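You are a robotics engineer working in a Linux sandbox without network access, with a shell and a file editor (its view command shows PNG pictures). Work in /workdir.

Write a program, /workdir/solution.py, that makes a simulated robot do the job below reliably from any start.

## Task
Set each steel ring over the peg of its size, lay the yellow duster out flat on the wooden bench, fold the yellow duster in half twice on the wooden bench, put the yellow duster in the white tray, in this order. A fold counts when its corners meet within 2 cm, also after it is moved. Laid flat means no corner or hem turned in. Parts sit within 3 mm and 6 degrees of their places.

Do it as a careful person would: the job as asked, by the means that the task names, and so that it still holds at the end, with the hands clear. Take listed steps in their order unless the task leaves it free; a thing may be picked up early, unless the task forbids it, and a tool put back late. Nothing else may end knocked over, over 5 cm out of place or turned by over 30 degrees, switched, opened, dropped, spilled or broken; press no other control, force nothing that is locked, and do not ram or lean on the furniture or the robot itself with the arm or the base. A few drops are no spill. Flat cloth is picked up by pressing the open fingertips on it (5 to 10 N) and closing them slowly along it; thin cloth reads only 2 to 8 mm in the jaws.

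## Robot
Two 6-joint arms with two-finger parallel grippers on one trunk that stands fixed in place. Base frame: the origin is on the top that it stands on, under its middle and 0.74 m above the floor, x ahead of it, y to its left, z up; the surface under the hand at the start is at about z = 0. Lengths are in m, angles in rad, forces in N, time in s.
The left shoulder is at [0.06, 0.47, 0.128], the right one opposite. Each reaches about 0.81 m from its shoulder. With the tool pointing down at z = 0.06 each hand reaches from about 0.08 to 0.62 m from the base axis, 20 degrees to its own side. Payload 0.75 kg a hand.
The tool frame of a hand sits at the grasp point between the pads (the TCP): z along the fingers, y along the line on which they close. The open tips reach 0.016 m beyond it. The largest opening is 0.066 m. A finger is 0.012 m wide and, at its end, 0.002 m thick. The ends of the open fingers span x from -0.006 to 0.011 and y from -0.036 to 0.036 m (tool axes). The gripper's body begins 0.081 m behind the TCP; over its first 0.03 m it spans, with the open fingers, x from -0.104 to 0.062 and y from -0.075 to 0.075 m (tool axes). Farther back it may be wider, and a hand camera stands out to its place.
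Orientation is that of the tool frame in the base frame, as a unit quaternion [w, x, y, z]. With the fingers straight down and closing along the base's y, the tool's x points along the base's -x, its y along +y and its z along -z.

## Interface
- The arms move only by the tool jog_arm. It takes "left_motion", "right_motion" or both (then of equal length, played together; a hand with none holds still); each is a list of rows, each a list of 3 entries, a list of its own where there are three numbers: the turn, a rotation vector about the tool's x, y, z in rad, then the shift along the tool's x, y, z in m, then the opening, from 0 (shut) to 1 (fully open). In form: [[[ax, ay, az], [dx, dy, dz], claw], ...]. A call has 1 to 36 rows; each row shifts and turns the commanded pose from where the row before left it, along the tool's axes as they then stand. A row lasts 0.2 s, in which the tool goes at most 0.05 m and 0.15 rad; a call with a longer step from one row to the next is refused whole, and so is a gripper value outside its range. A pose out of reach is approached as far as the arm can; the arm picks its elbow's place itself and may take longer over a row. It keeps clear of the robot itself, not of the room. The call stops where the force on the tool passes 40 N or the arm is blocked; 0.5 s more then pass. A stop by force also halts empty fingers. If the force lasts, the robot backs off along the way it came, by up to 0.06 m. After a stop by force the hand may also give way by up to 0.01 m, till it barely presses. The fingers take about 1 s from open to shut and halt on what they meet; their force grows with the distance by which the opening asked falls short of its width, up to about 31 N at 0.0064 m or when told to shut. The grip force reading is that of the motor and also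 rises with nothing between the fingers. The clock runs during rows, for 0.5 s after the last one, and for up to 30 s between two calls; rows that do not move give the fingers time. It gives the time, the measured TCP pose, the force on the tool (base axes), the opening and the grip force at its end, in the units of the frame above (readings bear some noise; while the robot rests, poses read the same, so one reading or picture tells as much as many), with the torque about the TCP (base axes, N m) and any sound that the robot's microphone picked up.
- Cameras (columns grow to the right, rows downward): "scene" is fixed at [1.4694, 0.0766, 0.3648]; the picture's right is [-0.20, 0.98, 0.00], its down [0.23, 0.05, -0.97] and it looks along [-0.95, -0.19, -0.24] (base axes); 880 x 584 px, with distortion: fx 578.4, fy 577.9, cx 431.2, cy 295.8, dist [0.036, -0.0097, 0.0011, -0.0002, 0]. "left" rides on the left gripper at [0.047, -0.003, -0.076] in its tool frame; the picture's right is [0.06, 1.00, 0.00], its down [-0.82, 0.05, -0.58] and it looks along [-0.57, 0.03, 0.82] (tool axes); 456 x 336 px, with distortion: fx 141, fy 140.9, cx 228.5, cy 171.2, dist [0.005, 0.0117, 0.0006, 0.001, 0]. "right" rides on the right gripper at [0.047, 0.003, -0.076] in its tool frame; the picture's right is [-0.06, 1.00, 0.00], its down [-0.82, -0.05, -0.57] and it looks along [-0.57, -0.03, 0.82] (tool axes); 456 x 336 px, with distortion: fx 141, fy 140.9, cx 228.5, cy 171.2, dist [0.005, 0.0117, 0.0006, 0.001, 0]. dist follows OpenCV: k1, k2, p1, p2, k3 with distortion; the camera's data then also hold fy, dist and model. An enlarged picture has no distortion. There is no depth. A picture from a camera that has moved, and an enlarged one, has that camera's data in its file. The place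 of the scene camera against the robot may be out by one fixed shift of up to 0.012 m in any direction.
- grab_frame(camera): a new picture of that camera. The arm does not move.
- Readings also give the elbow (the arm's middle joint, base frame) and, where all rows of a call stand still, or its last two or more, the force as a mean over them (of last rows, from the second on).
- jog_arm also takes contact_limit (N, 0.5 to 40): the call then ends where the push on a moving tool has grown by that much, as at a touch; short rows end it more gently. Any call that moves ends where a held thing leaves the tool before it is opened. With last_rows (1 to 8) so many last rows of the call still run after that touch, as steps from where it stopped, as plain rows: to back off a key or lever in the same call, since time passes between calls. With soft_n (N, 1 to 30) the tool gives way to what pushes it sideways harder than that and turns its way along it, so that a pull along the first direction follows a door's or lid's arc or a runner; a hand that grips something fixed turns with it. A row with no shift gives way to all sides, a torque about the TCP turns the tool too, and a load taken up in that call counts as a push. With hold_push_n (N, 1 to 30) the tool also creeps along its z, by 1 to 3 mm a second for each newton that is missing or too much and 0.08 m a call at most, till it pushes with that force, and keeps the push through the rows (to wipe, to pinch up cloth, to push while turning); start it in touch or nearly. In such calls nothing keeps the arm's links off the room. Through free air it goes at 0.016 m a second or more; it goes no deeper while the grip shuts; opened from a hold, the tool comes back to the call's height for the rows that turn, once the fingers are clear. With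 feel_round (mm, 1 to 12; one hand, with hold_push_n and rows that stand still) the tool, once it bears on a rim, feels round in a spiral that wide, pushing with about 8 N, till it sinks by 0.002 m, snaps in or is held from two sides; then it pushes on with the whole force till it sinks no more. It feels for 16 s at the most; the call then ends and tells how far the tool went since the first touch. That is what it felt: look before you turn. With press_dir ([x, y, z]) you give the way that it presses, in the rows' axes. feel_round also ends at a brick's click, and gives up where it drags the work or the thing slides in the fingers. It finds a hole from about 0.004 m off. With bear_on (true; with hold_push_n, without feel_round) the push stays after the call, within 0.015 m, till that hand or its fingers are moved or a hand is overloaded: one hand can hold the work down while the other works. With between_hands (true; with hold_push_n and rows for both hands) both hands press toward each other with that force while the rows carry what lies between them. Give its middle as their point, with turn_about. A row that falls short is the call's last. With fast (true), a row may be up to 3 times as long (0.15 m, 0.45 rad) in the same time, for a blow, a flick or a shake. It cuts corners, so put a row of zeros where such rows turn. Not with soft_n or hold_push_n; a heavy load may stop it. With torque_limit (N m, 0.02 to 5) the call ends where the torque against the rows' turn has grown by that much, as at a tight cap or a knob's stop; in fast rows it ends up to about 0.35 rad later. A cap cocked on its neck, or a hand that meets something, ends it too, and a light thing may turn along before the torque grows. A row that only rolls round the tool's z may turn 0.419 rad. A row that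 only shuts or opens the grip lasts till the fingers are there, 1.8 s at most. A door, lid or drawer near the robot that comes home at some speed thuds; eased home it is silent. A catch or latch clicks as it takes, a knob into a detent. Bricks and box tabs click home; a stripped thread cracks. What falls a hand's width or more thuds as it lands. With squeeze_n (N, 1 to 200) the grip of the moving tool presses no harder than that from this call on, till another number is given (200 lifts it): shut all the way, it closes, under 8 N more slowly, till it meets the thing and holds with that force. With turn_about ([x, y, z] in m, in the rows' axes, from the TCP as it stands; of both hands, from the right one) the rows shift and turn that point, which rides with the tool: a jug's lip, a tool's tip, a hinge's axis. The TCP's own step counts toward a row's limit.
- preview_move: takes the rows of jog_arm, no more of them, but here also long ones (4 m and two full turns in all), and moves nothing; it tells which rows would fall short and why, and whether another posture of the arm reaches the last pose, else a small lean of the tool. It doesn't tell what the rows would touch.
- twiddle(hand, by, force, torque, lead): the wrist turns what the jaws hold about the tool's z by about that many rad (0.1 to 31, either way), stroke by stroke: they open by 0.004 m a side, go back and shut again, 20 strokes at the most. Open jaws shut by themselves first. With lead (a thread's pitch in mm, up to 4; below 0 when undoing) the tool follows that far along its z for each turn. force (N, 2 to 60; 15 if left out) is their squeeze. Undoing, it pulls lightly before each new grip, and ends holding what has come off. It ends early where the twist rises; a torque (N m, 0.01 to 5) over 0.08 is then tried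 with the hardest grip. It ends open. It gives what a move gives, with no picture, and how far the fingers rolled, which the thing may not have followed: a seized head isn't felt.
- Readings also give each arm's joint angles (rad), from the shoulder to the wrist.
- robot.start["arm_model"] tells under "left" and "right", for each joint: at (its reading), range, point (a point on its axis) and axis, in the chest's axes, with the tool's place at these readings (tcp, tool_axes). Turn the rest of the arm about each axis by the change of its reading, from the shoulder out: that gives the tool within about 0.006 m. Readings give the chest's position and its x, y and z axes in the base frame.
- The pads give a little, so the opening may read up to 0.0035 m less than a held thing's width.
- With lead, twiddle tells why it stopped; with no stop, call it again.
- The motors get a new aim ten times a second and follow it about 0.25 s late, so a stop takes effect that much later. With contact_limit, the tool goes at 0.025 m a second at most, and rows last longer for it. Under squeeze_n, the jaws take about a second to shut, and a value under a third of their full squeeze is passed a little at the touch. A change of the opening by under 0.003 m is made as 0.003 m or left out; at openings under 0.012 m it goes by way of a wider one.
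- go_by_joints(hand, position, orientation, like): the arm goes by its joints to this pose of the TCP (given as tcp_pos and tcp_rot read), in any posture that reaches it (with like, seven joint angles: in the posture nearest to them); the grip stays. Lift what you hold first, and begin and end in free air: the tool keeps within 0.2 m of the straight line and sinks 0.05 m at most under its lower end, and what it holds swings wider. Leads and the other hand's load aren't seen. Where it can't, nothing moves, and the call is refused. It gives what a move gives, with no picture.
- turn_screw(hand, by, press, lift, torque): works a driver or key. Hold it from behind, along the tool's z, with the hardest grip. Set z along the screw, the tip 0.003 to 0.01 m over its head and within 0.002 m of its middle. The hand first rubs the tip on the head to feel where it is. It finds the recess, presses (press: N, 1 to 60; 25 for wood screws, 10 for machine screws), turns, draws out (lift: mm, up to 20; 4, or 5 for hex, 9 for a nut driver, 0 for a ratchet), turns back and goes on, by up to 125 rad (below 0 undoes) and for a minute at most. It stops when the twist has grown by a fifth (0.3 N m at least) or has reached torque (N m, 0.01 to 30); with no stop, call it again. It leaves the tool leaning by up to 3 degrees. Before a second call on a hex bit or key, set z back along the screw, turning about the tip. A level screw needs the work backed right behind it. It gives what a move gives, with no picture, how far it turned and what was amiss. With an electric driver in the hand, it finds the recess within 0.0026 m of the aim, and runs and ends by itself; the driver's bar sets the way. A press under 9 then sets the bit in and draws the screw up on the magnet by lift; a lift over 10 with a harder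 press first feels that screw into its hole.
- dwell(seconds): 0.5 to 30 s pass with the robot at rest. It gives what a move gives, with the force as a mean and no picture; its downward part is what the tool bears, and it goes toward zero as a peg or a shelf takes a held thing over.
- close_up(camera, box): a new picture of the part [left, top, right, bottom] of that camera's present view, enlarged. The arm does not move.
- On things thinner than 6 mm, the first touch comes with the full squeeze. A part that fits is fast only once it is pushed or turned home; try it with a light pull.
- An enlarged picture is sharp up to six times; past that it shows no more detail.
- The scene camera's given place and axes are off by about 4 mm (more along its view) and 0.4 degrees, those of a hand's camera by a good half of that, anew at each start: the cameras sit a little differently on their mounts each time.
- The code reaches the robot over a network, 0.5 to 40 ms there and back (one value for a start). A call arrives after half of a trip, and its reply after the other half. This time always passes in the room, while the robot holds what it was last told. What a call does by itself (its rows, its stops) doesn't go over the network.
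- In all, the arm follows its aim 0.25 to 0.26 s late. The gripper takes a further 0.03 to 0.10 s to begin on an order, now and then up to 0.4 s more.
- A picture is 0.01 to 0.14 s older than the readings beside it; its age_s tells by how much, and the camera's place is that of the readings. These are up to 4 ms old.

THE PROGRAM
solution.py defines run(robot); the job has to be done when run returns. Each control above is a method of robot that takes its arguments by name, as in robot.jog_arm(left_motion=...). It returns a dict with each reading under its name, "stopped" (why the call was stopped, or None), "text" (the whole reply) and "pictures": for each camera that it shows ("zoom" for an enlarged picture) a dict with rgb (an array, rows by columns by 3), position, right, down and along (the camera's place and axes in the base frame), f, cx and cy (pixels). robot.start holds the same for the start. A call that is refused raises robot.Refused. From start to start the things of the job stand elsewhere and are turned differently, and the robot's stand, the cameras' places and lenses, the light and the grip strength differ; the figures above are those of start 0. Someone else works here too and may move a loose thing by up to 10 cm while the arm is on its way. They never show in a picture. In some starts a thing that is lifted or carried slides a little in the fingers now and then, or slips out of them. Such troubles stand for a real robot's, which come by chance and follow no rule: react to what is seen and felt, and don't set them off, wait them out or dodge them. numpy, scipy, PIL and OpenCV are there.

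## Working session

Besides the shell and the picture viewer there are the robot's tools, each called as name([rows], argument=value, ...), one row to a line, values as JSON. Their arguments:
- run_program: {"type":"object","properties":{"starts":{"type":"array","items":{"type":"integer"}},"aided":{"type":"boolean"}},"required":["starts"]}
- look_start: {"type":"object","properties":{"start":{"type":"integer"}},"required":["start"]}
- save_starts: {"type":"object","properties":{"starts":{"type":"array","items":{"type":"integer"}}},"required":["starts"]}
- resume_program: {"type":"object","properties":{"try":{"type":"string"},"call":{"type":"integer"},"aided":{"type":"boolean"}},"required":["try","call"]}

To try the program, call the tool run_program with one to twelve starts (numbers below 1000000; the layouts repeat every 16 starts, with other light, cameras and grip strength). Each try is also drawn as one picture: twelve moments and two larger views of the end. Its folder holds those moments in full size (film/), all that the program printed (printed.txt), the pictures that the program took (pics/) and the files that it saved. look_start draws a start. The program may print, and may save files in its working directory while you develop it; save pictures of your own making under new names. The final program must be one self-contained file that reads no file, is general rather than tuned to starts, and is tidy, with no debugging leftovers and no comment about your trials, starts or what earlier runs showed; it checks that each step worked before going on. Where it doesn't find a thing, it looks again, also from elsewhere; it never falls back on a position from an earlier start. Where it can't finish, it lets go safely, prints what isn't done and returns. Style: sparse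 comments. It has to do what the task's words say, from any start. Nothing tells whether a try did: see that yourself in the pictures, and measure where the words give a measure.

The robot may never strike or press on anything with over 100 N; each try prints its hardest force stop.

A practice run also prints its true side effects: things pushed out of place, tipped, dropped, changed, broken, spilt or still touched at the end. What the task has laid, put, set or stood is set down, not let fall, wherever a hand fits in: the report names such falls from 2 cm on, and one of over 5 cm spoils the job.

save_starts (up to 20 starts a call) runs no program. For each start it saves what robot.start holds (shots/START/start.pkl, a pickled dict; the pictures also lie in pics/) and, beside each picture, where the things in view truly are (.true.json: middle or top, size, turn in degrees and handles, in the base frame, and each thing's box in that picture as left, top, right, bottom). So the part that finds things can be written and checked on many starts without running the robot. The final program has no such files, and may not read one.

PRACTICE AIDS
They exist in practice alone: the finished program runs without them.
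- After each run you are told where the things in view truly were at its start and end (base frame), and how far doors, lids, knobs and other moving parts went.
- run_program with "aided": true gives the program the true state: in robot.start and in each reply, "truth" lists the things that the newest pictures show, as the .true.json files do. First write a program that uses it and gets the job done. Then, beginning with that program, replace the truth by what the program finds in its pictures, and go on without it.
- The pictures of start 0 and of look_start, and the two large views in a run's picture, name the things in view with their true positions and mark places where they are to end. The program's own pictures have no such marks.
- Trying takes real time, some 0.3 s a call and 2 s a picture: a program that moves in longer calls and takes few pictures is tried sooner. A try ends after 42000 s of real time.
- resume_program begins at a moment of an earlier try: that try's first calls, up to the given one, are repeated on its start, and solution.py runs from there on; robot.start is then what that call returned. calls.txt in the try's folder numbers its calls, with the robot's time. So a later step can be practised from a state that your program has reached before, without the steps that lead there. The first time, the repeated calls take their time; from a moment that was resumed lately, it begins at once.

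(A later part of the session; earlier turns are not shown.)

run_program(starts=[0,1,2,3,4,5,6,7,9,10,13,15], aided=true)

```text
start 0: the program ran to its end; ended at 239 s after 201 calls; force stops 0; side effects: none; picture: runs/007_start0/film.png
truly, at the start (base frame, m): eight millimetre setting ring middle [0.262, -0.141, 0.007], turned -117.0 degrees; twelve millimetre setting ring middle [0.474, -0.058, 0.007], turned 151.0 degrees; sixteen millimetre setting ring middle [0.505, -0.175, 0.017], turned 74.0 degrees; twenty millimetre setting ring middle [0.585, 0.052, 0.007], turned -152.0 degrees; twenty-four millimetre setting ring middle [0.37, -0.119, 0.017], turned 113.0 degrees; thirty millimetre setting ring middle [0.652, -0.19, 0.017], turned 75.0 degrees; yellow duster middle [0.49, 0.114, 0.019], its own corners [[0.46, 0.045, 0.001], [0.412, 0.153, 0.001], [0.454, 0.189, 0.001], [0.581, 0.144, 0.001]], 23% lying open; wooden bench top [0.335, -0.05, 0.0], turned 90.0 degrees; white tray top [0.584, 0.359, 0.003], turned 91.0 degrees; red kit board middle [0.53, -0.22, 0.008], turned 90.0 degrees; ring stand middle [0.53, -0.3, 0.027], turned 90.0 degrees; plated test bolt middle [0.48, -0.05, -0.152], turned 90.0 degrees; plated test bolt middle [0.48, 0.015, -0.152], turned 90.0 degrees; plated test bolt middle [0.48, -0.115, -0.152], turned 90.0 degrees; duster tray middle [0.584, 0.359, 0.011], turned 91.0 degrees
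truly, at the end (base frame, m): eight millimetre setting ring middle [0.665, -0.299, 0.033], turned -166.0 degrees; twelve millimetre setting ring middle [0.625, -0.299, 0.033], turned 111.0 degrees; sixteen millimetre setting ring middle [0.578, -0.3, 0.033], turned 59.0 degrees; twenty millimetre setting ring middle [0.531, -0.298, 0.044], turned -162.0 degrees; twenty-four millimetre setting ring middle [0.472, -0.299, 0.033], turned 85.0 degrees; thirty millimetre setting ring middle [0.412, -0.3, 0.033], turned 76.0 degrees; yellow duster middle [0.32, -0.037, 0.008], its own corners [[0.139, -0.1, 0.003], [0.389, -0.071, 0.033], [0.365, -0.083, 0.001], [0.405, -0.007, 0.01]], 29% lying open; wooden bench top [0.335, -0.05, 0.0], turned 90.0 degrees; white tray top [0.584, 0.359, 0.003], turned 91.0 degrees; blue t-shirt middle [0.338, -0.522, 0.044], its own corners (two of the hem, then the upper outer ends) [[0.33, -0.428, 0.003], [0.356, -0.532, 0.002], [0.209, -0.441, 0.012], [0.397, -0.453, 0.001]], the middle of its top edge [0.306, -0.632, 0.005], 12% lying open; ring stand middle [0.531, -0.299, 0.027], turned 90.0 degrees; red kit board middle [0.53, -0.22, 0.008], turned 90.0 degrees

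start 1: the program ran to its end; ended at 249 s after 230 calls; force stops 0; side effects: none; picture: runs/007_start1/film.png
truly, at the start (base frame, m): eight millimetre setting ring middle [0.706, -0.071, 0.007], turned -20.0 degrees; twelve millimetre setting ring middle [0.714, -0.162, 0.007], turned 120.0 degrees; sixteen millimetre setting ring middle [0.546, -0.191, 0.017], turned -34.0 degrees; twenty millimetre setting ring middle [0.369, -0.235, 0.017], turned 174.0 degrees; twenty-four millimetre setting ring middle [0.433, -0.091, 0.013], turned -27.0 degrees; thirty millimetre setting ring middle [0.617, -0.052, 0.007], turned -29.0 degrees; yellow duster middle [0.513, 0.066, 0.019], its own corners [[0.511, -0.01, 0.002], [0.43, 0.081, 0.004], [0.46, 0.119, 0.001], [0.616, 0.117, 0.001]], 27% lying open; wooden bench top [0.335, -0.05, 0.0], turned 90.0 degrees; white tray top [0.585, 0.37, 0.003], turned 90.0 degrees; blue t-shirt middle [0.338, -0.522, 0.044], its own corners (two of the hem, then the upper outer ends) [[0.33, -0.428, 0.003], [0.356, -0.532, 0.002], [0.209, -0.441, 0.012], [0.397, -0.453, 0.001]], the middle of its top edge [0.306, -0.632, 0.005], 12% lying open; duster tray middle [0.585, 0.37, 0.011], turned 90.0 degrees; ring stand middle [0.53, -0.3, 0.027], turned 90.0 degrees
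truly, at the end (base frame, m): eight millimetre setting ring middle [0.664, -0.299, 0.033], turned -29.0 degrees; twelve millimetre setting ring middle [0.623, -0.3, 0.033], turned 108.0 degrees; sixteen millimetre setting ring middle [0.578, -0.3, 0.033], turned -46.0 degrees; twenty millimetre setting ring middle [0.527, -0.299, 0.033], turned 156.0 degrees; twenty-four millimetre setting ring middle [0.471, -0.3, 0.033], turned -50.0 degrees; thirty millimetre setting ring middle [0.411, -0.3, 0.033], turned -40.0 degrees; yellow duster middle [0.211, 0.219, 0.016], its own corners [[0.32, 0.264, 0.004], [0.255, 0.195, 0.001], [0.196, 0.233, 0.001], [0.273, 0.211, 0.003]], 25% lying open; wooden bench top [0.335, -0.05, 0.0], turned 90.0 degrees; white tray top [0.585, 0.37, 0.003], turned 90.0 degrees; blue t-shirt middle [0.338, -0.522, 0.044], its own corners (two of the hem, then the upper outer ends) [[0.33, -0.428, 0.003], [0.356, -0.532, 0.002], [0.209, -0.441, 0.012], [0.397, -0.453, 0.001]], the middle of its top edge [0.306, -0.632, 0.005], 12% lying open; ring stand middle [0.53, -0.3, 0.027], turned 90.0 degrees; red kit board middle [0.53, -0.22, 0.008], turned 90.0 degrees

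start 2: the program ran to its end; ended at 217 s after 185 calls; force stops 0; side effects: none; picture: runs/007_start2/film.png
truly, at the start (base frame, m): eight millimetre setting ring middle [0.318, -0.146, 0.007], turned 92.0 degrees; twelve millimetre setting ring middle [0.398, -0.037, 0.007], turned 13.0 degrees; sixteen millimetre setting ring middle [0.528, -0.225, 0.017], turned 167.0 degrees; twenty millimetre setting ring middle [0.564, 0.033, 0.007], turned -179.0 degrees; twenty-four millimetre setting ring middle [0.322, -0.228, 0.007], turned 113.0 degrees; thirty millimetre setting ring middle [0.643, -0.116, 0.017], turned 28.0 degrees; yellow duster middle [0.515, 0.151, 0.019], its own corners [[0.504, 0.07, 0.001], [0.43, 0.158, 0.001], [0.437, 0.196, 0.002], [0.581, 0.165, 0.001]], 26% lying open; wooden bench top [0.335, -0.05, 0.0], turned 90.0 degrees; white tray top [0.601, 0.35, 0.003], turned 88.0 degrees; blue t-shirt middle [0.338, -0.522, 0.044], its own corners (two of the hem, then the upper outer ends) [[0.33, -0.428, 0.003], [0.356, -0.532, 0.002], [0.209, -0.441, 0.012], [0.397, -0.453, 0.001]], the middle of its top edge [0.306, -0.632, 0.005], 12% lying open; duster tray middle [0.601, 0.35, 0.011], turned 88.0 degrees; ring stand middle [0.53, -0.3, 0.027], turned 90.0 degrees
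truly, at the end (base frame, m): eight millimetre setting ring middle [0.664, -0.3, 0.033], turned 59.0 degrees; twelve millimetre setting ring middle [0.623, -0.299, 0.033], turned -24.0 degrees; sixteen millimetre setting ring middle [0.578, -0.299, 0.033], turned 153.0 degrees; twenty millimetre setting ring middle [0.265, -0.021, 0.007], turned -165.0 degrees; twenty-four millimetre setting ring middle [0.472, -0.299, 0.033], turned 97.0 degrees; thirty millimetre setting ring middle [0.414, -0.299, 0.044], turned 24.0 degrees; yellow duster middle [0.26, 0.2, 0.007], its own corners [[0.213, 0.26, 0.002], [0.358, 0.178, 0.001], [0.424, 0.203, 0.001], [0.325, 0.251, 0.019]], 34% lying open; wooden bench top [0.335, -0.05, 0.0], turned 90.0 degrees; white tray top [0.601, 0.35, 0.003], turned 88.0 degrees; blue t-shirt middle [0.338, -0.522, 0.044], its own corners (two of the hem, then the upper outer ends) [[0.33, -0.428, 0.003], [0.356, -0.532, 0.002], [0.209, -0.441, 0.012], [0.397, -0.453, 0.001]], the middle of its top edge [0.306, -0.632, 0.005], 12% lying open; ring stand middle [0.53, -0.3, 0.027], turned 90.0 degrees; red kit board middle [0.53, -0.22, 0.008], turned 90.0 degrees; plated test bolt middle [0.48, -0.115, -0.152], turned 90.0 degrees

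start 3: the program ran to its end; ended at 217 s after 188 calls; force stops 0; side effects: none; picture: runs/007_start3/film.png
truly, at the start (base frame, m): eight millimetre setting ring middle [0.412, -0.162, 0.017], turned -169.0 degrees; twelve millimetre setting ring middle [0.309, -0.157, 0.007], turned -54.0 degrees; sixteen millimetre setting ring middle [0.501, -0.196, 0.017], turned 138.0 degrees; twenty millimetre setting ring middle [0.386, -0.215, 0.017], turned 16.0 degrees; twenty-four millimetre setting ring middle [0.61, -0.133, 0.017], turned -127.0 degrees; thirty millimetre setting ring middle [0.486, -0.066, 0.007], turned -170.0 degrees; yellow duster middle [0.55, 0.092, 0.018], its own corners [[0.541, 0.021, 0.001], [0.464, 0.101, 0.013], [0.48, 0.149, 0.008], [0.614, 0.119, 0.001]], 26% lying open; wooden bench top [0.335, -0.05, 0.0], turned 90.0 degrees; white tray top [0.603, 0.338, 0.003], turned 88.0 degrees; red kit board middle [0.53, -0.22, 0.008], turned 90.0 degrees; ring stand middle [0.53, -0.3, 0.027], turned 90.0 degrees; duster tray middle [0.603, 0.338, 0.011], turned 88.0 degrees
truly, at the end (base frame, m): eight millimetre setting ring middle [0.663, -0.301, 0.033], turned 154.0 degrees; twelve millimetre setting ring middle [0.622, -0.301, 0.033], turned -69.0 degrees; sixteen millimetre setting ring middle [0.577, -0.3, 0.033], turned 113.0 degrees; twenty millimetre setting ring middle [0.531, -0.298, 0.043], turned -17.0 degrees; twenty-four millimetre setting ring middle [0.471, -0.299, 0.033], turned -136.0 degrees; thirty millimetre setting ring middle [0.41, -0.3, 0.033], turned -180.0 degrees; yellow duster middle [0.325, -0.056, 0.011], its own corners [[0.115, -0.09, 0.008], [0.387, -0.003, 0.003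], [0.497, -0.034, 0.002], [0.334, -0.065, 0.008]], 29% lying open; wooden bench top [0.335, -0.05, 0.0], turned 90.0 degrees; white tray top [0.603, 0.338, 0.003], turned 88.0 degrees; blue t-shirt middle [0.338, -0.522, 0.044], its own corners (two of the hem, then the upper outer ends) [[0.33, -0.428, 0.003], [0.356, -0.532, 0.002], [0.209, -0.441, 0.012], [0.397, -0.453, 0.001]], the middle of its top edge [0.306, -0.632, 0.005], 12% lying open; ring stand middle [0.529, -0.3, 0.027], turned 90.0 degrees; red kit board middle [0.53, -0.22, 0.008], turned 90.0 degrees

start 4: the program ran to its end; ended at 184 s after 156 calls; force stops 0; side effects: none; picture: runs/007_start4/film.png
truly, at the start (base frame, m): eight millimetre setting ring middle [0.284, -0.189, 0.007], turned 145.0 degrees; twelve millimetre setting ring middle [0.633, -0.164, 0.017], turned 148.0 degrees; sixteen millimetre setting ring middle [0.533, -0.197, 0.017], turned -2.0 degrees; twenty millimetre setting ring middle [0.242, -0.123, 0.007], turned -78.0 degrees; twenty-four millimetre setting ring middle [0.486, -0.087, 0.013], turned 134.0 degrees; thirty millimetre setting ring middle [0.67, -0.088, 0.013], turned -87.0 degrees; yellow duster middle [0.544, 0.089, 0.016], its own corners [[0.541, 0.022, 0.002], [0.463, 0.101, 0.012], [0.469, 0.167, 0.001], [0.638, 0.136, 0.001]], 29% lying open; wooden bench top [0.335, -0.05, 0.0], turned 90.0 degrees; white tray top [0.597, 0.349, 0.003], turned 88.0 degrees; blue t-shirt middle [0.338, -0.522, 0.044], its own corners (two of the hem, then the upper outer ends) [[0.33, -0.428, 0.003], [0.356, -0.532, 0.002], [0.209, -0.441, 0.012], [0.397, -0.453, 0.001]], the middle of its top edge [0.306, -0.632, 0.005],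 12% lying open; duster tray middle [0.597, 0.349, 0.011], turned 88.0 degrees; ring stand middle [0.53, -0.3, 0.027], turned 90.0 degrees
truly, at the end (base frame, m): eight millimetre setting ring middle [0.663, -0.3, 0.033], turned 107.0 degrees; twelve millimetre setting ring middle [0.643, -0.161, 0.017], turned 150.0 degrees; sixteen millimetre setting ring middle [0.577, -0.3, 0.033], turned -17.0 degrees; twenty millimetre setting ring middle [0.526, -0.3, 0.033], turned -117.0 degrees; twenty-four millimetre setting ring middle [0.577, -0.072, 0.007], turned 20.0 degrees; thirty millimetre setting ring middle [0.266, -0.026, 0.007], turned -56.0 degrees; yellow duster middle [0.335, -0.055, 0.013], its own corners [[0.141, -0.071, 0.012], [0.423, -0.12, 0.011], [0.435, -0.008, 0.008], [0.413, -0.012, 0.023]], 29% lying open; wooden bench top [0.335, -0.05, 0.0], turned 90.0 degrees; white tray top [0.597, 0.349, 0.003], turned 88.0 degrees; blue t-shirt middle [0.338, -0.522, 0.044], its own corners (two of the hem, then the upper outer ends) [[0.33, -0.428, 0.003], [0.356, -0.532, 0.002], [0.209, -0.441, 0.012], [0.397, -0.453, 0.001]], the middle of its top edge [0.306, -0.632, 0.005], 12% lying open; ring stand middle [0.529, -0.3, 0.027], turned 90.0 degrees; red kit board middle [0.53, -0.22, 0.008], turned 90.0 degrees

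start 5: the program ran to its end; ended at 244 s after 203 calls; force stops 0; side effects: none; picture: runs/007_start5/film.png
truly, at the start (base frame, m): eight millimetre setting ring middle [0.354, -0.206, 0.012], turned -87.0 degrees; twelve millimetre setting ring middle [0.697, -0.096, 0.013], turned -168.0 degrees; sixteen millimetre setting ring middle [0.492, -0.226, 0.017], turned -1.0 degrees; twenty millimetre setting ring middle [0.432, -0.047, 0.007], turned 108.0 degrees; twenty-four millimetre setting ring middle [0.424, -0.149, 0.017], turned -120.0 degrees; thirty millimetre setting ring middle [0.626, -0.216, 0.017], turned -20.0 degrees; yellow duster middle [0.566, 0.125, 0.018], its own corners [[0.563, 0.045, 0.001], [0.479, 0.121, 0.001], [0.493, 0.181, 0.001], [0.649, 0.191, 0.001]], 28% lying open; wooden bench top [0.335, -0.05, 0.0], turned 90.0 degrees; white tray top [0.592, 0.347, 0.003], turned 87.0 degrees; blue t-shirt middle [0.338, -0.522, 0.044], its own corners (two of the hem, then the upper outer ends) [[0.33, -0.428, 0.003], [0.356, -0.532, 0.002], [0.209, -0.441, 0.012], [0.397, -0.453, 0.001]], the middle of its top edge [0.306, -0.632, 0.005], 12% lying open; duster tray middle [0.592, 0.347, 0.011], turned 87.0 degrees; ring stand middle [0.53, -0.3, 0.027], turned 90.0 degrees
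truly, at the end (base frame, m): eight millimetre setting ring middle [0.665, -0.298, 0.033], turned -122.0 degrees; twelve millimetre setting ring middle [0.624, -0.297, 0.033], turned -166.0 degrees; sixteen millimetre setting ring middle [0.579, -0.298, 0.033], turned -30.0 degrees; twenty millimetre setting ring middle [0.432, -0.047, 0.007], turned 108.0 degrees; twenty-four millimetre setting ring middle [0.473, -0.299, 0.033], turned -135.0 degrees; thirty millimetre setting ring middle [0.414, -0.298, 0.043], turned -20.0 degrees; yellow duster middle [0.564, 0.094, 0.021], its own corners [[0.564, 0.039, 0.001], [0.476, 0.102, 0.001], [0.495, 0.138, 0.001], [0.666, 0.179, 0.001]], 28% lying open; wooden bench top [0.335, -0.05, 0.0], turned 90.0 degrees; white tray top [0.592, 0.347, 0.003], turned 87.0 degrees; blue t-shirt middle [0.338, -0.522, 0.044], its own corners (two of the hem, then the upper outer ends) [[0.33, -0.428, 0.003], [0.356, -0.532, 0.002], [0.209, -0.441, 0.012], [0.397, -0.453, 0.001]], the middle of its top edge [0.306, -0.632, 0.005], 12% lying open; ring stand middle [0.531, -0.298, 0.027], turned 90.0 degrees; red kit board middle [0.53, -0.22, 0.008], turned 90.0 degrees

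start 6: the program ran to its end; ended at 236 s after 222 calls; force stops 1, the hardest at 40 N; side effects: none; picture: runs/007_start6/film.png
truly, at the start (base frame, m): eight millimetre setting ring middle [0.467, -0.077, 0.007], turned -161.0 degrees; twelve millimetre setting ring middle [0.404, -0.193, 0.017], turned 119.0 degrees; sixteen millimetre setting ring middle [0.515, -0.215, 0.017], turned -84.0 degrees; twenty millimetre setting ring middle [0.323, -0.266, 0.007], turned -115.0 degrees; twenty-four millimetre setting ring middle [0.355, -0.115, 0.014], turned -1.0 degrees; thirty millimetre setting ring middle [0.676, -0.068, 0.007], turned 132.0 degrees; yellow duster middle [0.585, 0.099, 0.018], its own corners [[0.582, 0.039, 0.001], [0.505, 0.114, 0.023], [0.518, 0.163, 0.001], [0.648, 0.107, 0.003]], 23% lying open; wooden bench top [0.335, -0.05, 0.0], turned 90.0 degrees; white tray top [0.593, 0.353, 0.003], turned 89.0 degrees; red kit board middle [0.53, -0.22, 0.008], turned 90.0 degrees; ring stand middle [0.53, -0.3, 0.027], turned 90.0 degrees; duster tray middle [0.593, 0.353, 0.011], turned 89.0 degrees
truly, at the end (base frame, m): eight millimetre setting ring middle [0.663, -0.299, 0.033], turned -173.0 degrees; twelve millimetre setting ring middle [0.623, -0.3, 0.033], turned 103.0 degrees; sixteen millimetre setting ring middle [0.583, -0.298, 0.043], turned -76.0 degrees; twenty millimetre setting ring middle [0.526, -0.3, 0.033], turned -120.0 degrees; twenty-four millimetre setting ring middle [0.475, -0.298, 0.044], turned -43.0 degrees; thirty millimetre setting ring middle [0.414, -0.298, 0.044], turned 112.0 degrees; yellow duster middle [0.587, 0.099, 0.015], its own corners [[0.582, 0.038, 0.001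], [0.504, 0.119, 0.022], [0.517, 0.157, 0.001], [0.642, 0.116, 0.001]], 25% lying open; wooden bench top [0.335, -0.05, 0.0], turned 90.0 degrees; white tray top [0.593, 0.353, 0.003], turned 89.0 degrees; duster tray middle [0.593, 0.353, 0.011], turned 89.0 degrees; red kit board middle [0.53, -0.22, 0.008], turned 90.0 degrees; beige kit board middle [0.395, 0.17, -0.189], turned 90.0 degrees; ring stand middle [0.529, -0.3, 0.027], turned 90.0 degrees; grey kit board middle [0.088, 0.17, -0.189], turned 90.0 degrees; dowel pin middle [0.44, -0.065, -0.348], turned 90.0 degrees

start 7: the program ran to its end; ended at 0 s after 0 calls; force stops 0; side effects: none; picture: runs/007_start7/film.png
truly, at the start (base frame, m): eight millimetre setting ring middle [0.464, -0.198, 0.017], turned -150.0 degrees; twelve millimetre setting ring middle [0.688, -0.231, 0.017], turned -68.0 degrees; sixteen millimetre setting ring middle [0.542, -0.191, 0.017], turned -29.0 degrees; twenty millimetre setting ring middle [0.38, -0.135, 0.017], turned -128.0 degrees; twenty-four millimetre setting ring middle [0.466, -0.077, 0.007], turned 33.0 degrees; thirty millimetre setting ring middle [0.664, -0.139, 0.017], turned -76.0 degrees; yellow duster middle [0.492, 0.07, 0.018], its own corners [[0.483, -0.016, 0.001], [0.403, 0.088, 0.002], [0.43, 0.113, 0.012], [0.552, 0.102, 0.003]], 24% lying open; wooden bench top [0.335, -0.05, 0.0], turned 90.0 degrees; white tray top [0.593, 0.354, 0.003], turned 88.0 degrees; blue t-shirt middle [0.338, -0.522, 0.044], its own corners (two of the hem, then the upper outer ends) [[0.33, -0.428, 0.003], [0.356, -0.532, 0.002], [0.209, -0.441, 0.012], [0.397, -0.453, 0.001]], the middle of its top edge [0.306, -0.632,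 0.005], 12% lying open; duster tray middle [0.593, 0.354, 0.011], turned 88.0 degrees
truly, at the end (base frame, m): eight millimetre setting ring middle [0.464, -0.198, 0.017], turned -150.0 degrees; twelve millimetre setting ring middle [0.688, -0.231, 0.017], turned -68.0 degrees; sixteen millimetre setting ring middle [0.542, -0.191, 0.017], turned -29.0 degrees; twenty millimetre setting ring middle [0.38, -0.135, 0.017], turned -128.0 degrees; twenty-four millimetre setting ring middle [0.466, -0.077, 0.007], turned 33.0 degrees; thirty millimetre setting ring middle [0.664, -0.139, 0.017], turned -76.0 degrees; yellow duster middle [0.492, 0.07, 0.018], its own corners [[0.483, -0.016, 0.001], [0.403, 0.088, 0.002], [0.43, 0.113, 0.012], [0.552, 0.102, 0.003]], 24% lying open; wooden bench top [0.335, -0.05, 0.0], turned 90.0 degrees; white tray top [0.593, 0.354, 0.003], turned 88.0 degrees; blue t-shirt middle [0.338, -0.522, 0.044], its own corners (two of the hem, then the upper outer ends) [[0.33, -0.428, 0.003], [0.356, -0.532, 0.002], [0.209, -0.441, 0.012], [0.397, -0.453, 0.001]], the middle of its top edge [0.306, -0.632, 0.005], 12% lying open; duster tray middle [0.593, 0.354, 0.011], turned 88.0 degrees
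cent call last):
  File "solution.py", line 408, in run
    try: f(b)
         ~^^^
  File "solution.py", line 291, in rings
    L,R=b.left,b.right; sy=dev_truth('ring stand')['centre'][1]
                           ~~~~~~~~~~~~~~~~~~~~~~~^^^^^^^^^^
TypeError: 'NoneType' object is not subscriptable

  for f in (rings,lambda b:cloth(b,V)):
                             ~~~~~^^^^^
  File "solution.py", line 332, in cloth
    L,R=b.left,b.right; yc=dev_truth('ring stand')['centre'][1]+.37
                           ~~~~~~~~~~~~~~~~~~~~~~~^^^^^^^^^^
TypeError: 'NoneType' object is not subscriptable

start 9: the program ran to its end; ended at 239 s after 208 calls; force stops 0; side effects: none; picture: runs/007_start9/film.png
truly, at the start (base frame, m): eight millimetre setting ring middle [0.493, 0.039, 0.007], turned -57.0 degrees; twelve millimetre setting ring middle [0.39, 0.089, 0.007], turned -12.0 degrees; sixteen millimetre setting ring middle [0.496, -0.118, 0.017], turned 165.0 degrees; twenty millimetre setting ring middle [0.261, -0.034, 0.007], turned 90.0 degrees; twenty-four millimetre setting ring middle [0.346, -0.029, 0.013], turned -42.0 degrees; thirty millimetre setting ring middle [0.648, 0.038, 0.007], turned 31.0 degrees; yellow duster middle [0.5, 0.184, 0.018], its own corners [[0.486, 0.109, 0.001], [0.41, 0.197, 0.001], [0.433, 0.237, 0.003], [0.566, 0.216, 0.003]], 27% lying open; wooden bench top [0.335, 0.05, 0.0], turned 90.0 degrees; white tray top [0.597, 0.468, 0.003], turned 91.0 degrees; blue t-shirt middle [0.338, -0.422, 0.044], its own corners (two of the hem, then the upper outer ends) [[0.33, -0.328, 0.003], [0.356, -0.432, 0.002], [0.209, -0.341, 0.012], [0.397, -0.353, 0.001]], the middle of its top edge [0.306, -0.532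, 0.005], 12% lying open; duster tray middle [0.597, 0.468, 0.011], turned 91.0 degrees; ring stand middle [0.53, -0.2, 0.027], turned 90.0 degrees; red kit board middle [0.53, -0.12, 0.008], turned 90.0 degrees
truly, at the end (base frame, m): eight millimetre setting ring middle [0.665, -0.201, 0.044], turned -62.0 degrees; twelve millimetre setting ring middle [0.393, 0.087, 0.007], turned -11.0 degrees; sixteen millimetre setting ring middle [0.578, -0.201, 0.033], turned 166.0 degrees; twenty millimetre setting ring middle [0.527, -0.2, 0.033], turned 54.0 degrees; twenty-four millimetre setting ring middle [0.473, -0.199, 0.043], turned -57.0 degrees; thirty millimetre setting ring middle [0.41, -0.199, 0.033], turned -28.0 degrees; yellow duster middle [0.222, 0.303, 0.01], its own corners [[0.327, 0.306, 0.001], [0.307, 0.316, 0.002], [0.321, 0.323, 0.012], [0.303, 0.296, 0.003]], 23% lying open; wooden bench top [0.335, 0.05, 0.0], turned 90.0 degrees; white tray top [0.597, 0.468, 0.003], turned 91.0 degrees; blue t-shirt middle [0.338, -0.422, 0.044], its own corners (two of the hem, then the upper outer ends) [[0.33, -0.328, 0.003], [0.356, -0.432, 0.002], [0.209, -0.341, 0.012], [0.397, -0.353, 0.001]], the middle of its top edge [0.306, -0.532, 0.005], 12% lying open; ring stand middle [0.529, -0.201, 0.027], turned 90.0 degrees; red kit board middle [0.53, -0.12, 0.008], turned 90.0 degrees

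start 10: the program ran to its end; ended at 228 s after 215 calls; force stops 0; side effects: none; picture: runs/007_start10/film.png
truly, at the start (base frame, m): eight millimetre setting ring middle [0.617, -0.219, 0.017], turned 170.0 degrees; twelve millimetre setting ring middle [0.701, -0.162, 0.015], turned -145.0 degrees; sixteen millimetre setting ring middle [0.492, -0.186, 0.017], turned 7.0 degrees; twenty millimetre setting ring middle [0.33, -0.255, 0.007], turned -155.0 degrees; twenty-four millimetre setting ring middle [0.42, -0.088, 0.013], turned -69.0 degrees; thirty millimetre setting ring middle [0.563, -0.113, 0.017], turned 1.0 degrees; yellow duster middle [0.546, 0.135, 0.018], its own corners [[0.55, 0.054, 0.001], [0.462, 0.134, 0.005], [0.462, 0.184, 0.001], [0.656, 0.185, 0.001]], 28% lying open; wooden bench top [0.335, -0.05, 0.0], turned 90.0 degrees; white tray top [0.594, 0.389, 0.003], turned 91.0 degrees; blue t-shirt middle [0.338, -0.522, 0.044], its own corners (two of the hem, then the upper outer ends) [[0.33, -0.428, 0.003], [0.356, -0.532, 0.002], [0.209, -0.441, 0.012], [0.397, -0.453, 0.001]], the middle of its top edge [0.306, -0.632, 0.005], 12% lying open; duster tray middle [0.594, 0.389, 0.011], turned 91.0 degrees; ring stand middle [0.53, -0.3, 0.027], turned 90.0 degrees
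truly, at the end (base frame, m): eight millimetre setting ring middle [0.663, -0.3, 0.033], turned 152.0 degrees; twelve millimetre setting ring middle [0.623, -0.3, 0.033], turned -151.0 degrees; sixteen millimetre setting ring middle [0.577, -0.3, 0.033], turned -11.0 degrees; twenty millimetre setting ring middle [0.527, -0.3, 0.033], turned -169.0 degrees; twenty-four millimetre setting ring middle [0.472, -0.3, 0.033], turned -96.0 degrees; thirty millimetre setting ring middle [0.412, -0.298, 0.043], turned 5.0 degrees; yellow duster middle [0.211, 0.215, 0.011], its own corners [[0.288, 0.229, 0.001], [0.168, 0.244, 0.001], [0.319, 0.213, 0.001], [0.336, 0.206, 0.004]], 26% lying open; wooden bench top [0.335, -0.05, 0.0], turned 90.0 degrees; white tray top [0.594, 0.389, 0.003], turned 91.0 degrees; blue t-shirt middle [0.338, -0.522, 0.044], its own corners (two of the hem, then the upper outer ends) [[0.33, -0.428, 0.003], [0.356, -0.532, 0.002], [0.209, -0.441, 0.012], [0.397, -0.453, 0.001]], the middle of its top edge [0.306, -0.632, 0.005], 12% lying open; ring stand middle [0.529, -0.3, 0.027], turned 90.0 degrees; red kit board middle [0.53, -0.22, 0.008], turned 90.0 degrees

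start 13: the program ran to its end; ended at 289 s after 229 calls; force stops 0; side effects: none; picture: runs/007_start13/film.png
truly, at the start (base frame, m): eight millimetre setting ring middle [0.417, 0.012, 0.007], turned 128.0 degrees; twelve millimetre setting ring middle [0.721, -0.246, 0.007], turned -90.0 degrees; sixteen millimetre setting ring middle [0.533, -0.176, 0.017], turned 77.0 degrees; twenty millimetre setting ring middle [0.494, -0.094, 0.014], turned -52.0 degrees; twenty-four millimetre setting ring middle [0.385, -0.172, 0.017], turned -84.0 degrees; thirty millimetre setting ring middle [0.698, -0.084, 0.012], turned 14.0 degrees; yellow duster middle [0.528, 0.116, 0.02], its own corners [[0.525, 0.03, 0.001], [0.444, 0.126, 0.007], [0.457, 0.183, 0.001], [0.647, 0.145, 0.001]], 28% lying open; wooden bench top [0.335, -0.05, 0.0], turned 90.0 degrees; white tray top [0.607, 0.392, 0.003], turned 93.0 degrees; blue t-shirt middle [0.338, -0.522, 0.044], its own corners (two of the hem, then the upper outer ends) [[0.33, -0.428, 0.003], [0.356, -0.532, 0.002], [0.209, -0.441, 0.012], [0.397, -0.453, 0.001]], the middle of its top edge [0.306, -0.632, 0.005], 12% lying open; duster tray middle [0.607, 0.392, 0.011], turned 93.0 degrees; ring stand middle [0.53, -0.3, 0.027], turned 90.0 degrees
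truly, at the end (base frame, m): eight millimetre setting ring middle [0.665, -0.298, 0.033], turned 108.0 degrees; twelve millimetre setting ring middle [0.623, -0.298, 0.033], turned -71.0 degrees; sixteen millimetre setting ring middle [0.579, -0.297, 0.033], turned 65.0 degrees; twenty millimetre setting ring middle [0.528, -0.297, 0.033], turned -68.0 degrees; twenty-four millimetre setting ring middle [0.475, -0.295, 0.043], turned -86.0 degrees; thirty millimetre setting ring middle [0.414, -0.298, 0.043], turned 23.0 degrees; yellow duster middle [0.263, 0.148, 0.01], its own corners [[0.285, 0.002, 0.001], [0.2, 0.102, 0.001], [0.209, 0.262, 0.001], [0.288, 0.076, 0.001]], 32% lying open; wooden bench top [0.335, -0.05, 0.0], turned 90.0 degrees; white tray top [0.607, 0.392, 0.003], turned 93.0 degrees; ring stand middle [0.53, -0.298, 0.027], turned 90.0 degrees; blue t-shirt middle [0.338, -0.522, 0.044], its own corners (two of the hem, then the upper outer ends) [[0.33, -0.428, 0.003], [0.356, -0.532, 0.002], [0.209, -0.441, 0.012], [0.397, -0.453, 0.001]], the middle of its top edge [0.306, -0.632, 0.005], 12% lying open; red kit board middle [0.53, -0.22, 0.008], turned 90.0 degrees

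start 15: the program ran to its end; ended at 253 s after 200 calls; force stops 1, the hardest at 40 N; side effects: none; picture: runs/007_start15/film.png
truly, at the start (base frame, m): eight millimetre setting ring middle [0.391, 0.006, 0.007], turned 153.0 degrees; twelve millimetre setting ring middle [0.468, -0.186, 0.017], turned 3.0 degrees; sixteen millimetre setting ring middle [0.551, -0.22, 0.017], turned 150.0 degrees; twenty millimetre setting ring middle [0.669, 0.032, 0.007], turned 9.0 degrees; twenty-four millimetre setting ring middle [0.332, -0.129, 0.007], turned -159.0 degrees; thirty millimetre setting ring middle [0.677, -0.144, 0.017], turned 74.0 degrees; yellow duster middle [0.527, 0.135, 0.019], its own corners [[0.506, 0.065, 0.001], [0.448, 0.158, 0.001], [0.458, 0.19, 0.003], [0.602, 0.149, 0.001]], 25% lying open; wooden bench top [0.335, -0.05, 0.0], turned 90.0 degrees; white tray top [0.6, 0.351, 0.003], turned 85.0 degrees; blue t-shirt middle [0.338, -0.522, 0.044], its own corners (two of the hem, then the upper outer ends) [[0.33, -0.428, 0.003], [0.356, -0.532, 0.002], [0.209, -0.441, 0.012], [0.397, -0.453, 0.001]], the middle of its top edge [0.306, -0.632, 0.005], 12% lying open; duster tray middle [0.6, 0.351, 0.011], turned 85.0 degrees; ring stand middle [0.53, -0.3, 0.027], turned 90.0 degrees; beige kit board middle [0.395, 0.17, -0.189], turned 90.0 degrees; plated test nut middle [0.41, 0.395, -0.183], turned 90.0 degrees; plated test nut middle [0.34, 0.405, -0.183], turned 90.0 degrees
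truly, at the end (base frame, m): eight millimetre setting ring middle [0.666, -0.298, 0.033], turned 107.0 degrees; twelve millimetre setting ring middle [0.615, -0.302, 0.042], turned -36.0 degrees; sixteen millimetre setting ring middle [0.58, -0.298, 0.033], turned 156.0 degrees; twenty millimetre setting ring middle [0.23, -0.105, 0.007], turned -27.0 degrees; twenty-four millimetre setting ring middle [0.473, -0.299, 0.033], turned 175.0 degrees; thirty millimetre setting ring middle [0.307, -0.022, 0.007], turned 107.0 degrees; yellow duster middle [0.323, 0.263, 0.008], its own corners [[0.276, 0.154, 0.001], [0.419, 0.302, 0.001], [0.17, 0.304, 0.005], [0.333, 0.229, 0.01]], 29% lying open; wooden bench top [0.335, -0.05, 0.0], turned 90.0 degrees; white tray top [0.6, 0.351, 0.003], turned 85.0 degrees; blue t-shirt middle [0.338, -0.522, 0.044], its own corners (two of the hem, then the upper outer ends) [[0.33, -0.428, 0.003], [0.356, -0.532, 0.002], [0.209, -0.441, 0.012], [0.397, -0.453, 0.001]], the middle of its top edge [0.306, -0.632, 0.005], 12% lying open; ring stand middle [0.531, -0.298, 0.027], turned 90.0 degrees; red kit board middle [0.53, -0.22, 0.008], turned 90.0 degrees
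```

```bash
cd /workdir; for s in 0 6; do echo == $s; grep -E "RING (down|felt|lost|placed)|   off" runs/007_start$s/log.txt | sed -E "s/\{'name.*'centre': (\[[^]]*\]).*'tilt': ([0-9]+).*/\1 T\2/" | awk '/off/{l=$0;next}{if(l)print l; l=""; print}' | cut -c1-130; done; grep -h "RING lost" runs/007*/log.txt | wc -l; grep -l Traceback runs/007*/log.txt; tail -1 runs/007_start13/log.txt | cut -c1-50; grep -h "^  \[" runs/007_start13/log.txt | tail -1 | cut -c1-30;  grep -B3 "DUSTER start" runs/007_start13/log.txt | cut -c1-30
```

```text
== 0
   off [2.7 0.6 9.9] true [ 2.7  1.  10. ] 1
RING down 8 [ 1.1 -0.3  0.3] [0.663, -0.3, 0.05] T2
RING felt 8 [  2.6  -0.2 -16.8] [0.664, -0.3, 0.034] T4
RING placed 8 [  1.7   0.  -10. ] 0
   off [-2.4 -1.4  3. ] true [-3.1 -1.   3. ] 0
RING down 24 [ 2.4  0.6 -7. ] [0.471, -0.3, 0.043] T1
RING placed 24 [  0.9   0.  -10. ] 0
   off [1.2 1.2 6.9] true [1.7 2.  7. ] 0
RING down 16 [ 2.   1.  -1.7] [0.578, -0.299, 0.05] T9
RING felt 16 [ 2.9  0.7 -9.2] [0.579, -0.299, 0.043] T14
RING placed 16 [2.7 1.  0. ] 14
   off [-0.8  0.   3. ] true [-0.8  0.   3. ] 2
RING down 12 [ 1.7  0.3 -7.6] [0.624, -0.3, 0.043] T2
RING placed 12 [  2.2   0.  -10. ] 0
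   off [-3.2 -1.   1.1] true [-3. -1.  1.] 1
RING down 30 [  2.6   0.2 -12.5] [0.412, -0.3, 0.037] T0
RING placed 30 [  2.   0. -10.] 0
   off [2.6 2.  5.7] true [3.3 2.  6. ] 1
RING down 20 [ 3.9  0.2 -4.7] [0.53, -0.299, 0.045] T22
RING felt 20 [  6.    1.5 -10.4] [0.531, -0.298, 0.044] T25
RING placed 20 [5.3 2.  1. ] 25
== 6
   off [-0.8  0.3  4. ] true [-0.7  0.   4. ] 1
RING down 20 [ 1.   0.2 -8.2] [0.527, -0.3, 0.042] T7
RING placed 20 [  0.3   0.  -10. ] 0
   off [0.8 0.2 3.9] true [0.2 0.  4. ] 2
RING down 12 [ 2.4  0.7 -2.1] [0.624, -0.3, 0.048] T1
RING felt 12 [  2.3   0.3 -18.1] [0.624, -0.3, 0.033] T0
RING placed 12 [  2.2   0.  -10. ] 0
   off [-0.9 -0.3  4.7] true [-1.1  0.   5. ] 0
RING down 24 [ 2.5  0.9 -2.6] [0.472, -0.299, 0.048] T8
RING felt 24 [ 6.9  1.8 -9.4] [0.476, -0.299, 0.044] T31
RING placed 24 [5.9 1.  1. ] 31
   off [ 1.9  0.3 11.6] true [ 1.7  1.  11. ] 1
RING down 16 [ 3.9  1.6 -1.7] [0.581, -0.298, 0.048] T15
RING felt 16 [  4.2   0.4 -12.4] [0.583, -0.298, 0.043] T44
RING placed 16 [6.7 2.  0. ] 44
   off [ 1.9  0.4 10.1] true [1.7 1.  9. ] 32
RING down 8 [  4.4   0.8 -13.5] [0.663, -0.299, 0.036] T2
RING placed 8 [  0.7   1.  -10. ] 0
   off [-0.9 -0.5  4.4] true [-1.  0.  5.] 2
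RING down 30 [ 6.   1.9 -8.2] [0.414, -0.298, 0.044] T27
RING placed 30 [5. 2. 1.] 27
8
runs/007_start7/log.txt
DUSTER  [0.263, 0.148, 0.01] own [[0.285, 0.002, 0
  [1510s t=289.0] L aim [0.26,
RING placed 30 [5. 0. 1.] 27
  [1188s t=234.1] L aim [0.3, 
  pic 51 scene start
DUSTER start [0.528, 0.116, 0.
```

```bash
cd /workdir && awk '/RING placed 12/{f=1} f{print} /RING placed 20/{if(f)exit}' runs/007_start0/log.txt | tail -22 | sed -E "s/\{'name.*'centre': (\[[^]]*\]).*'tilt': ([0-9]+).*/\1 T\2/" | cut -c1-330
```

```text
  pic 42 right peg20
RING hover 20 [0.537, -0.297, 0.101] T1
  [704s t=142.6] R aim [0.526, -0.299, 0.077, 0.35, 0.0, 0.0] e [3.7, 0.3, 3.5] F [5.9, 1.3, 0.5] w 40.6
   off [ 6.6  1.4 19.3] true [ 6.3  2.  20. ]
  [706s t=143.3] R aim [0.519, -0.3, 0.067, 0.35, 0.0, 0.0] e [3.5, -0.4, -2.8] F [9.8, 3.8, -1.3] w 40.6
   off [-0.2 -0.7  2.7] true [-0.7 -1.   3. ]
  [708s t=144.0] R aim [0.519, -0.3, 0.068, 0.35, 0.0, 0.0] e [2.6, -1.2, -4.7] F [2.7, 0.3, -3.9] w 40.6
   off [-0.9 -0.8  2.1] true [-1.7 -1.   2. ]
  [710s t=144.8] R aim [0.521, -0.299, 0.07, 0.35, 0.0, 0.0] e [-0.5, -1.5, -5.6] F [-3.3, -1.5, -3.7] w 40.6
  [712s t=145.5] R aim [0.524, -0.298, 0.071, 0.35, 0.0, 0.0] e [-0.3, -0.4, -1.4] F [-7.2, -3.8, -2.6] w 40.6
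  [714s t=146.2] R aim [0.524, -0.299, 0.067, 0.35, 0.0, 0.0] e [1.1, 1.1, 2.9] F [-5.0, -1.7, -0.1] w 40.6
  [716s t=146.9] R aim [0.522, -0.301, 0.062, 0.35, 0.0, 0.0] e [3.7, 3.1, 4.6] F [4.1, 2.1, 0.3] w 40.6
  pic 43 right over20
   off [2.6 2.  5.7] true [3.3 2.  6. ] 1
  [724s t=148.5] L aim [0.3, 0.33, 0.22, -0.528, 0.0, 0.0] e [-2.2, 0.1, 0.9] F [-0.1, 0.0, -0.2] w 65.9 R aim [0.522, -0.301, 0.037, 0.35, 0.0, 0.0] e [5.0, 1.3, 19.9] F [-2.8, -0.7, -2.3] w 39.5 stopped in row 1 (right hand): the force on the tool changed by as much as was asked; the commanded pose now lies on the row's line, 
RING down 20 [ 3.9  0.2 -4.7] [0.53, -0.299, 0.045] T22
  [801s t=163.7] L aim [0.3, 0.33, 0.22, -0.528, 0.0, 0.0] e [-2.2, 0.1, 0.9] F [-0.1, -0.4, -0.8] w 65.9 R aim [0.522, -0.301, 0.056, 0.35, 0.0, 0.0] e [7.1, 2.6, -5.6] F [0.3, 0.6, 1.8] w 39.3 the right tool went since the first touch: [0.0012, 0.0005, -0.0054] stopped in row 3 (right hand): it sank and bears again, or is held
RING felt 20 [  6.    1.5 -10.4] [0.531, -0.298, 0.044] T25
  [806s t=164.6] R aim [0.53, -0.298, 0.051, 0.35, 0.0, 0.0] e [0.0, 0.9, 0.0] F [2.3, 0.6, 0.0] w 52.4
  [810s t=165.7] R aim [0.537, -0.296, 0.108, 0.35, 0.0, 0.0] e [-5.4, -1.8, -12.3] F [-1.1, 0.6, -4.4] w 52.4
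  pic 44 right placed20
RING placed 20 [5.3 2.  1. ] 25
```

```bash
cd /workdir && python3 exp/util.py 9 210 '^(pile|q|drag1|a|lay1|b|adj|held)#|flat#.*left' runs/007_start{0,1,2,3,4,9,10,13,15}; for s in 0 1 2 3 4 5 6 9 10 13 15; do echo "$s $(grep '^V' runs/007_start$s/log.txt | cut -c1-14) w: $(awk '/DUSTER start/{f=1} f' runs/007_start$s/log.txt | grep -B1 -E 'DUSTER (hang1|both|adj)' | grep -oE ' w [0-9.]+' | tr -d 'w\n') open: $(grep -E 'DUSTER (drag1|lay1|flat)' runs/007_start$s/log.txt | grep -oE 'open [0-9.]+' | cut -c5- | tr -d '\n') $(grep -E '^IB' runs/007_start$s/log.txt)"; done
```

```text
0 V {'q': 'tip', w:   0.8  0.8  1.8  0.0  1.7 open:  0.4 0.46 0.29 IB 0 3 3 [0.2403 0.1236 0.2644 0.    ]
1 V {'q': 'hem', w:   0.0  0.0  0.0  1.6  0.0 open:  0.28 0.28 0.25 IB 1 0 3 [0.     0.121  0.1422 0.1648]
2 V {'q': 'far', w:   0.0  0.0  0.0  1.6  0.0 open:  0.28 0.28 0.34 IB 1 0 3 [0.     0.1154 0.1468 0.1265]
3 V {'q': 'tip', w:   1.4  1.4  1.5  0.0  1.5 open:  0.37 0.46 0.29 IB 0 3 3 [0.2635 0.1597 0.2626 0.    ]
4 V {'q': 'hem', w:   1.8  1.8  0.6  0.0  0.6 open:  0.28 0.56 0.29 IB 0 1 1 [0.2805 0.     0.215  0.1241]
5 V {'q': 'far', w:   0.0  0.0  0.0  1.6  0.0 open:  0.31 0.31 0.28 IB 1 0 3 [0.     0.1207 0.1774 0.1879]
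6 V {'q': 'tip', w:   0.0  0.0  0.0  0.0  0.0 open:  0.25 0.25 0.25 IB 1 0 3 [0.     0.1137 0.1317 0.0976]
9 V {'q': 'tip', w:   1.6  1.6  0.0  1.9  0.0 open:  0.35 0.25 0.23 IB 0 3 3 [0.0918 0.0595 0.2122 0.    ]
10 V {'q': 'hem', w:   0.0  0.0  0.0  3.1  0.0 open:  0.28 0.28 0.26 IB 1 0 3 [0.     0.12   0.1643 0.1716]
13 V {'q': 'hem', w:   1.4  1.4  0.0  0.0  0.0 open:  0.29 0.31 0.32 IB 0 3 3 [0.0791 0.0881 0.195  0.    ]
15 V {'q': 'tip', w:   1.8  0.0  1.8  0.0  0.0  0.0 open:  0.44 0.29 0.29 IB 0 1 1 [0.1945 0.     0.2493 0.0979]
```

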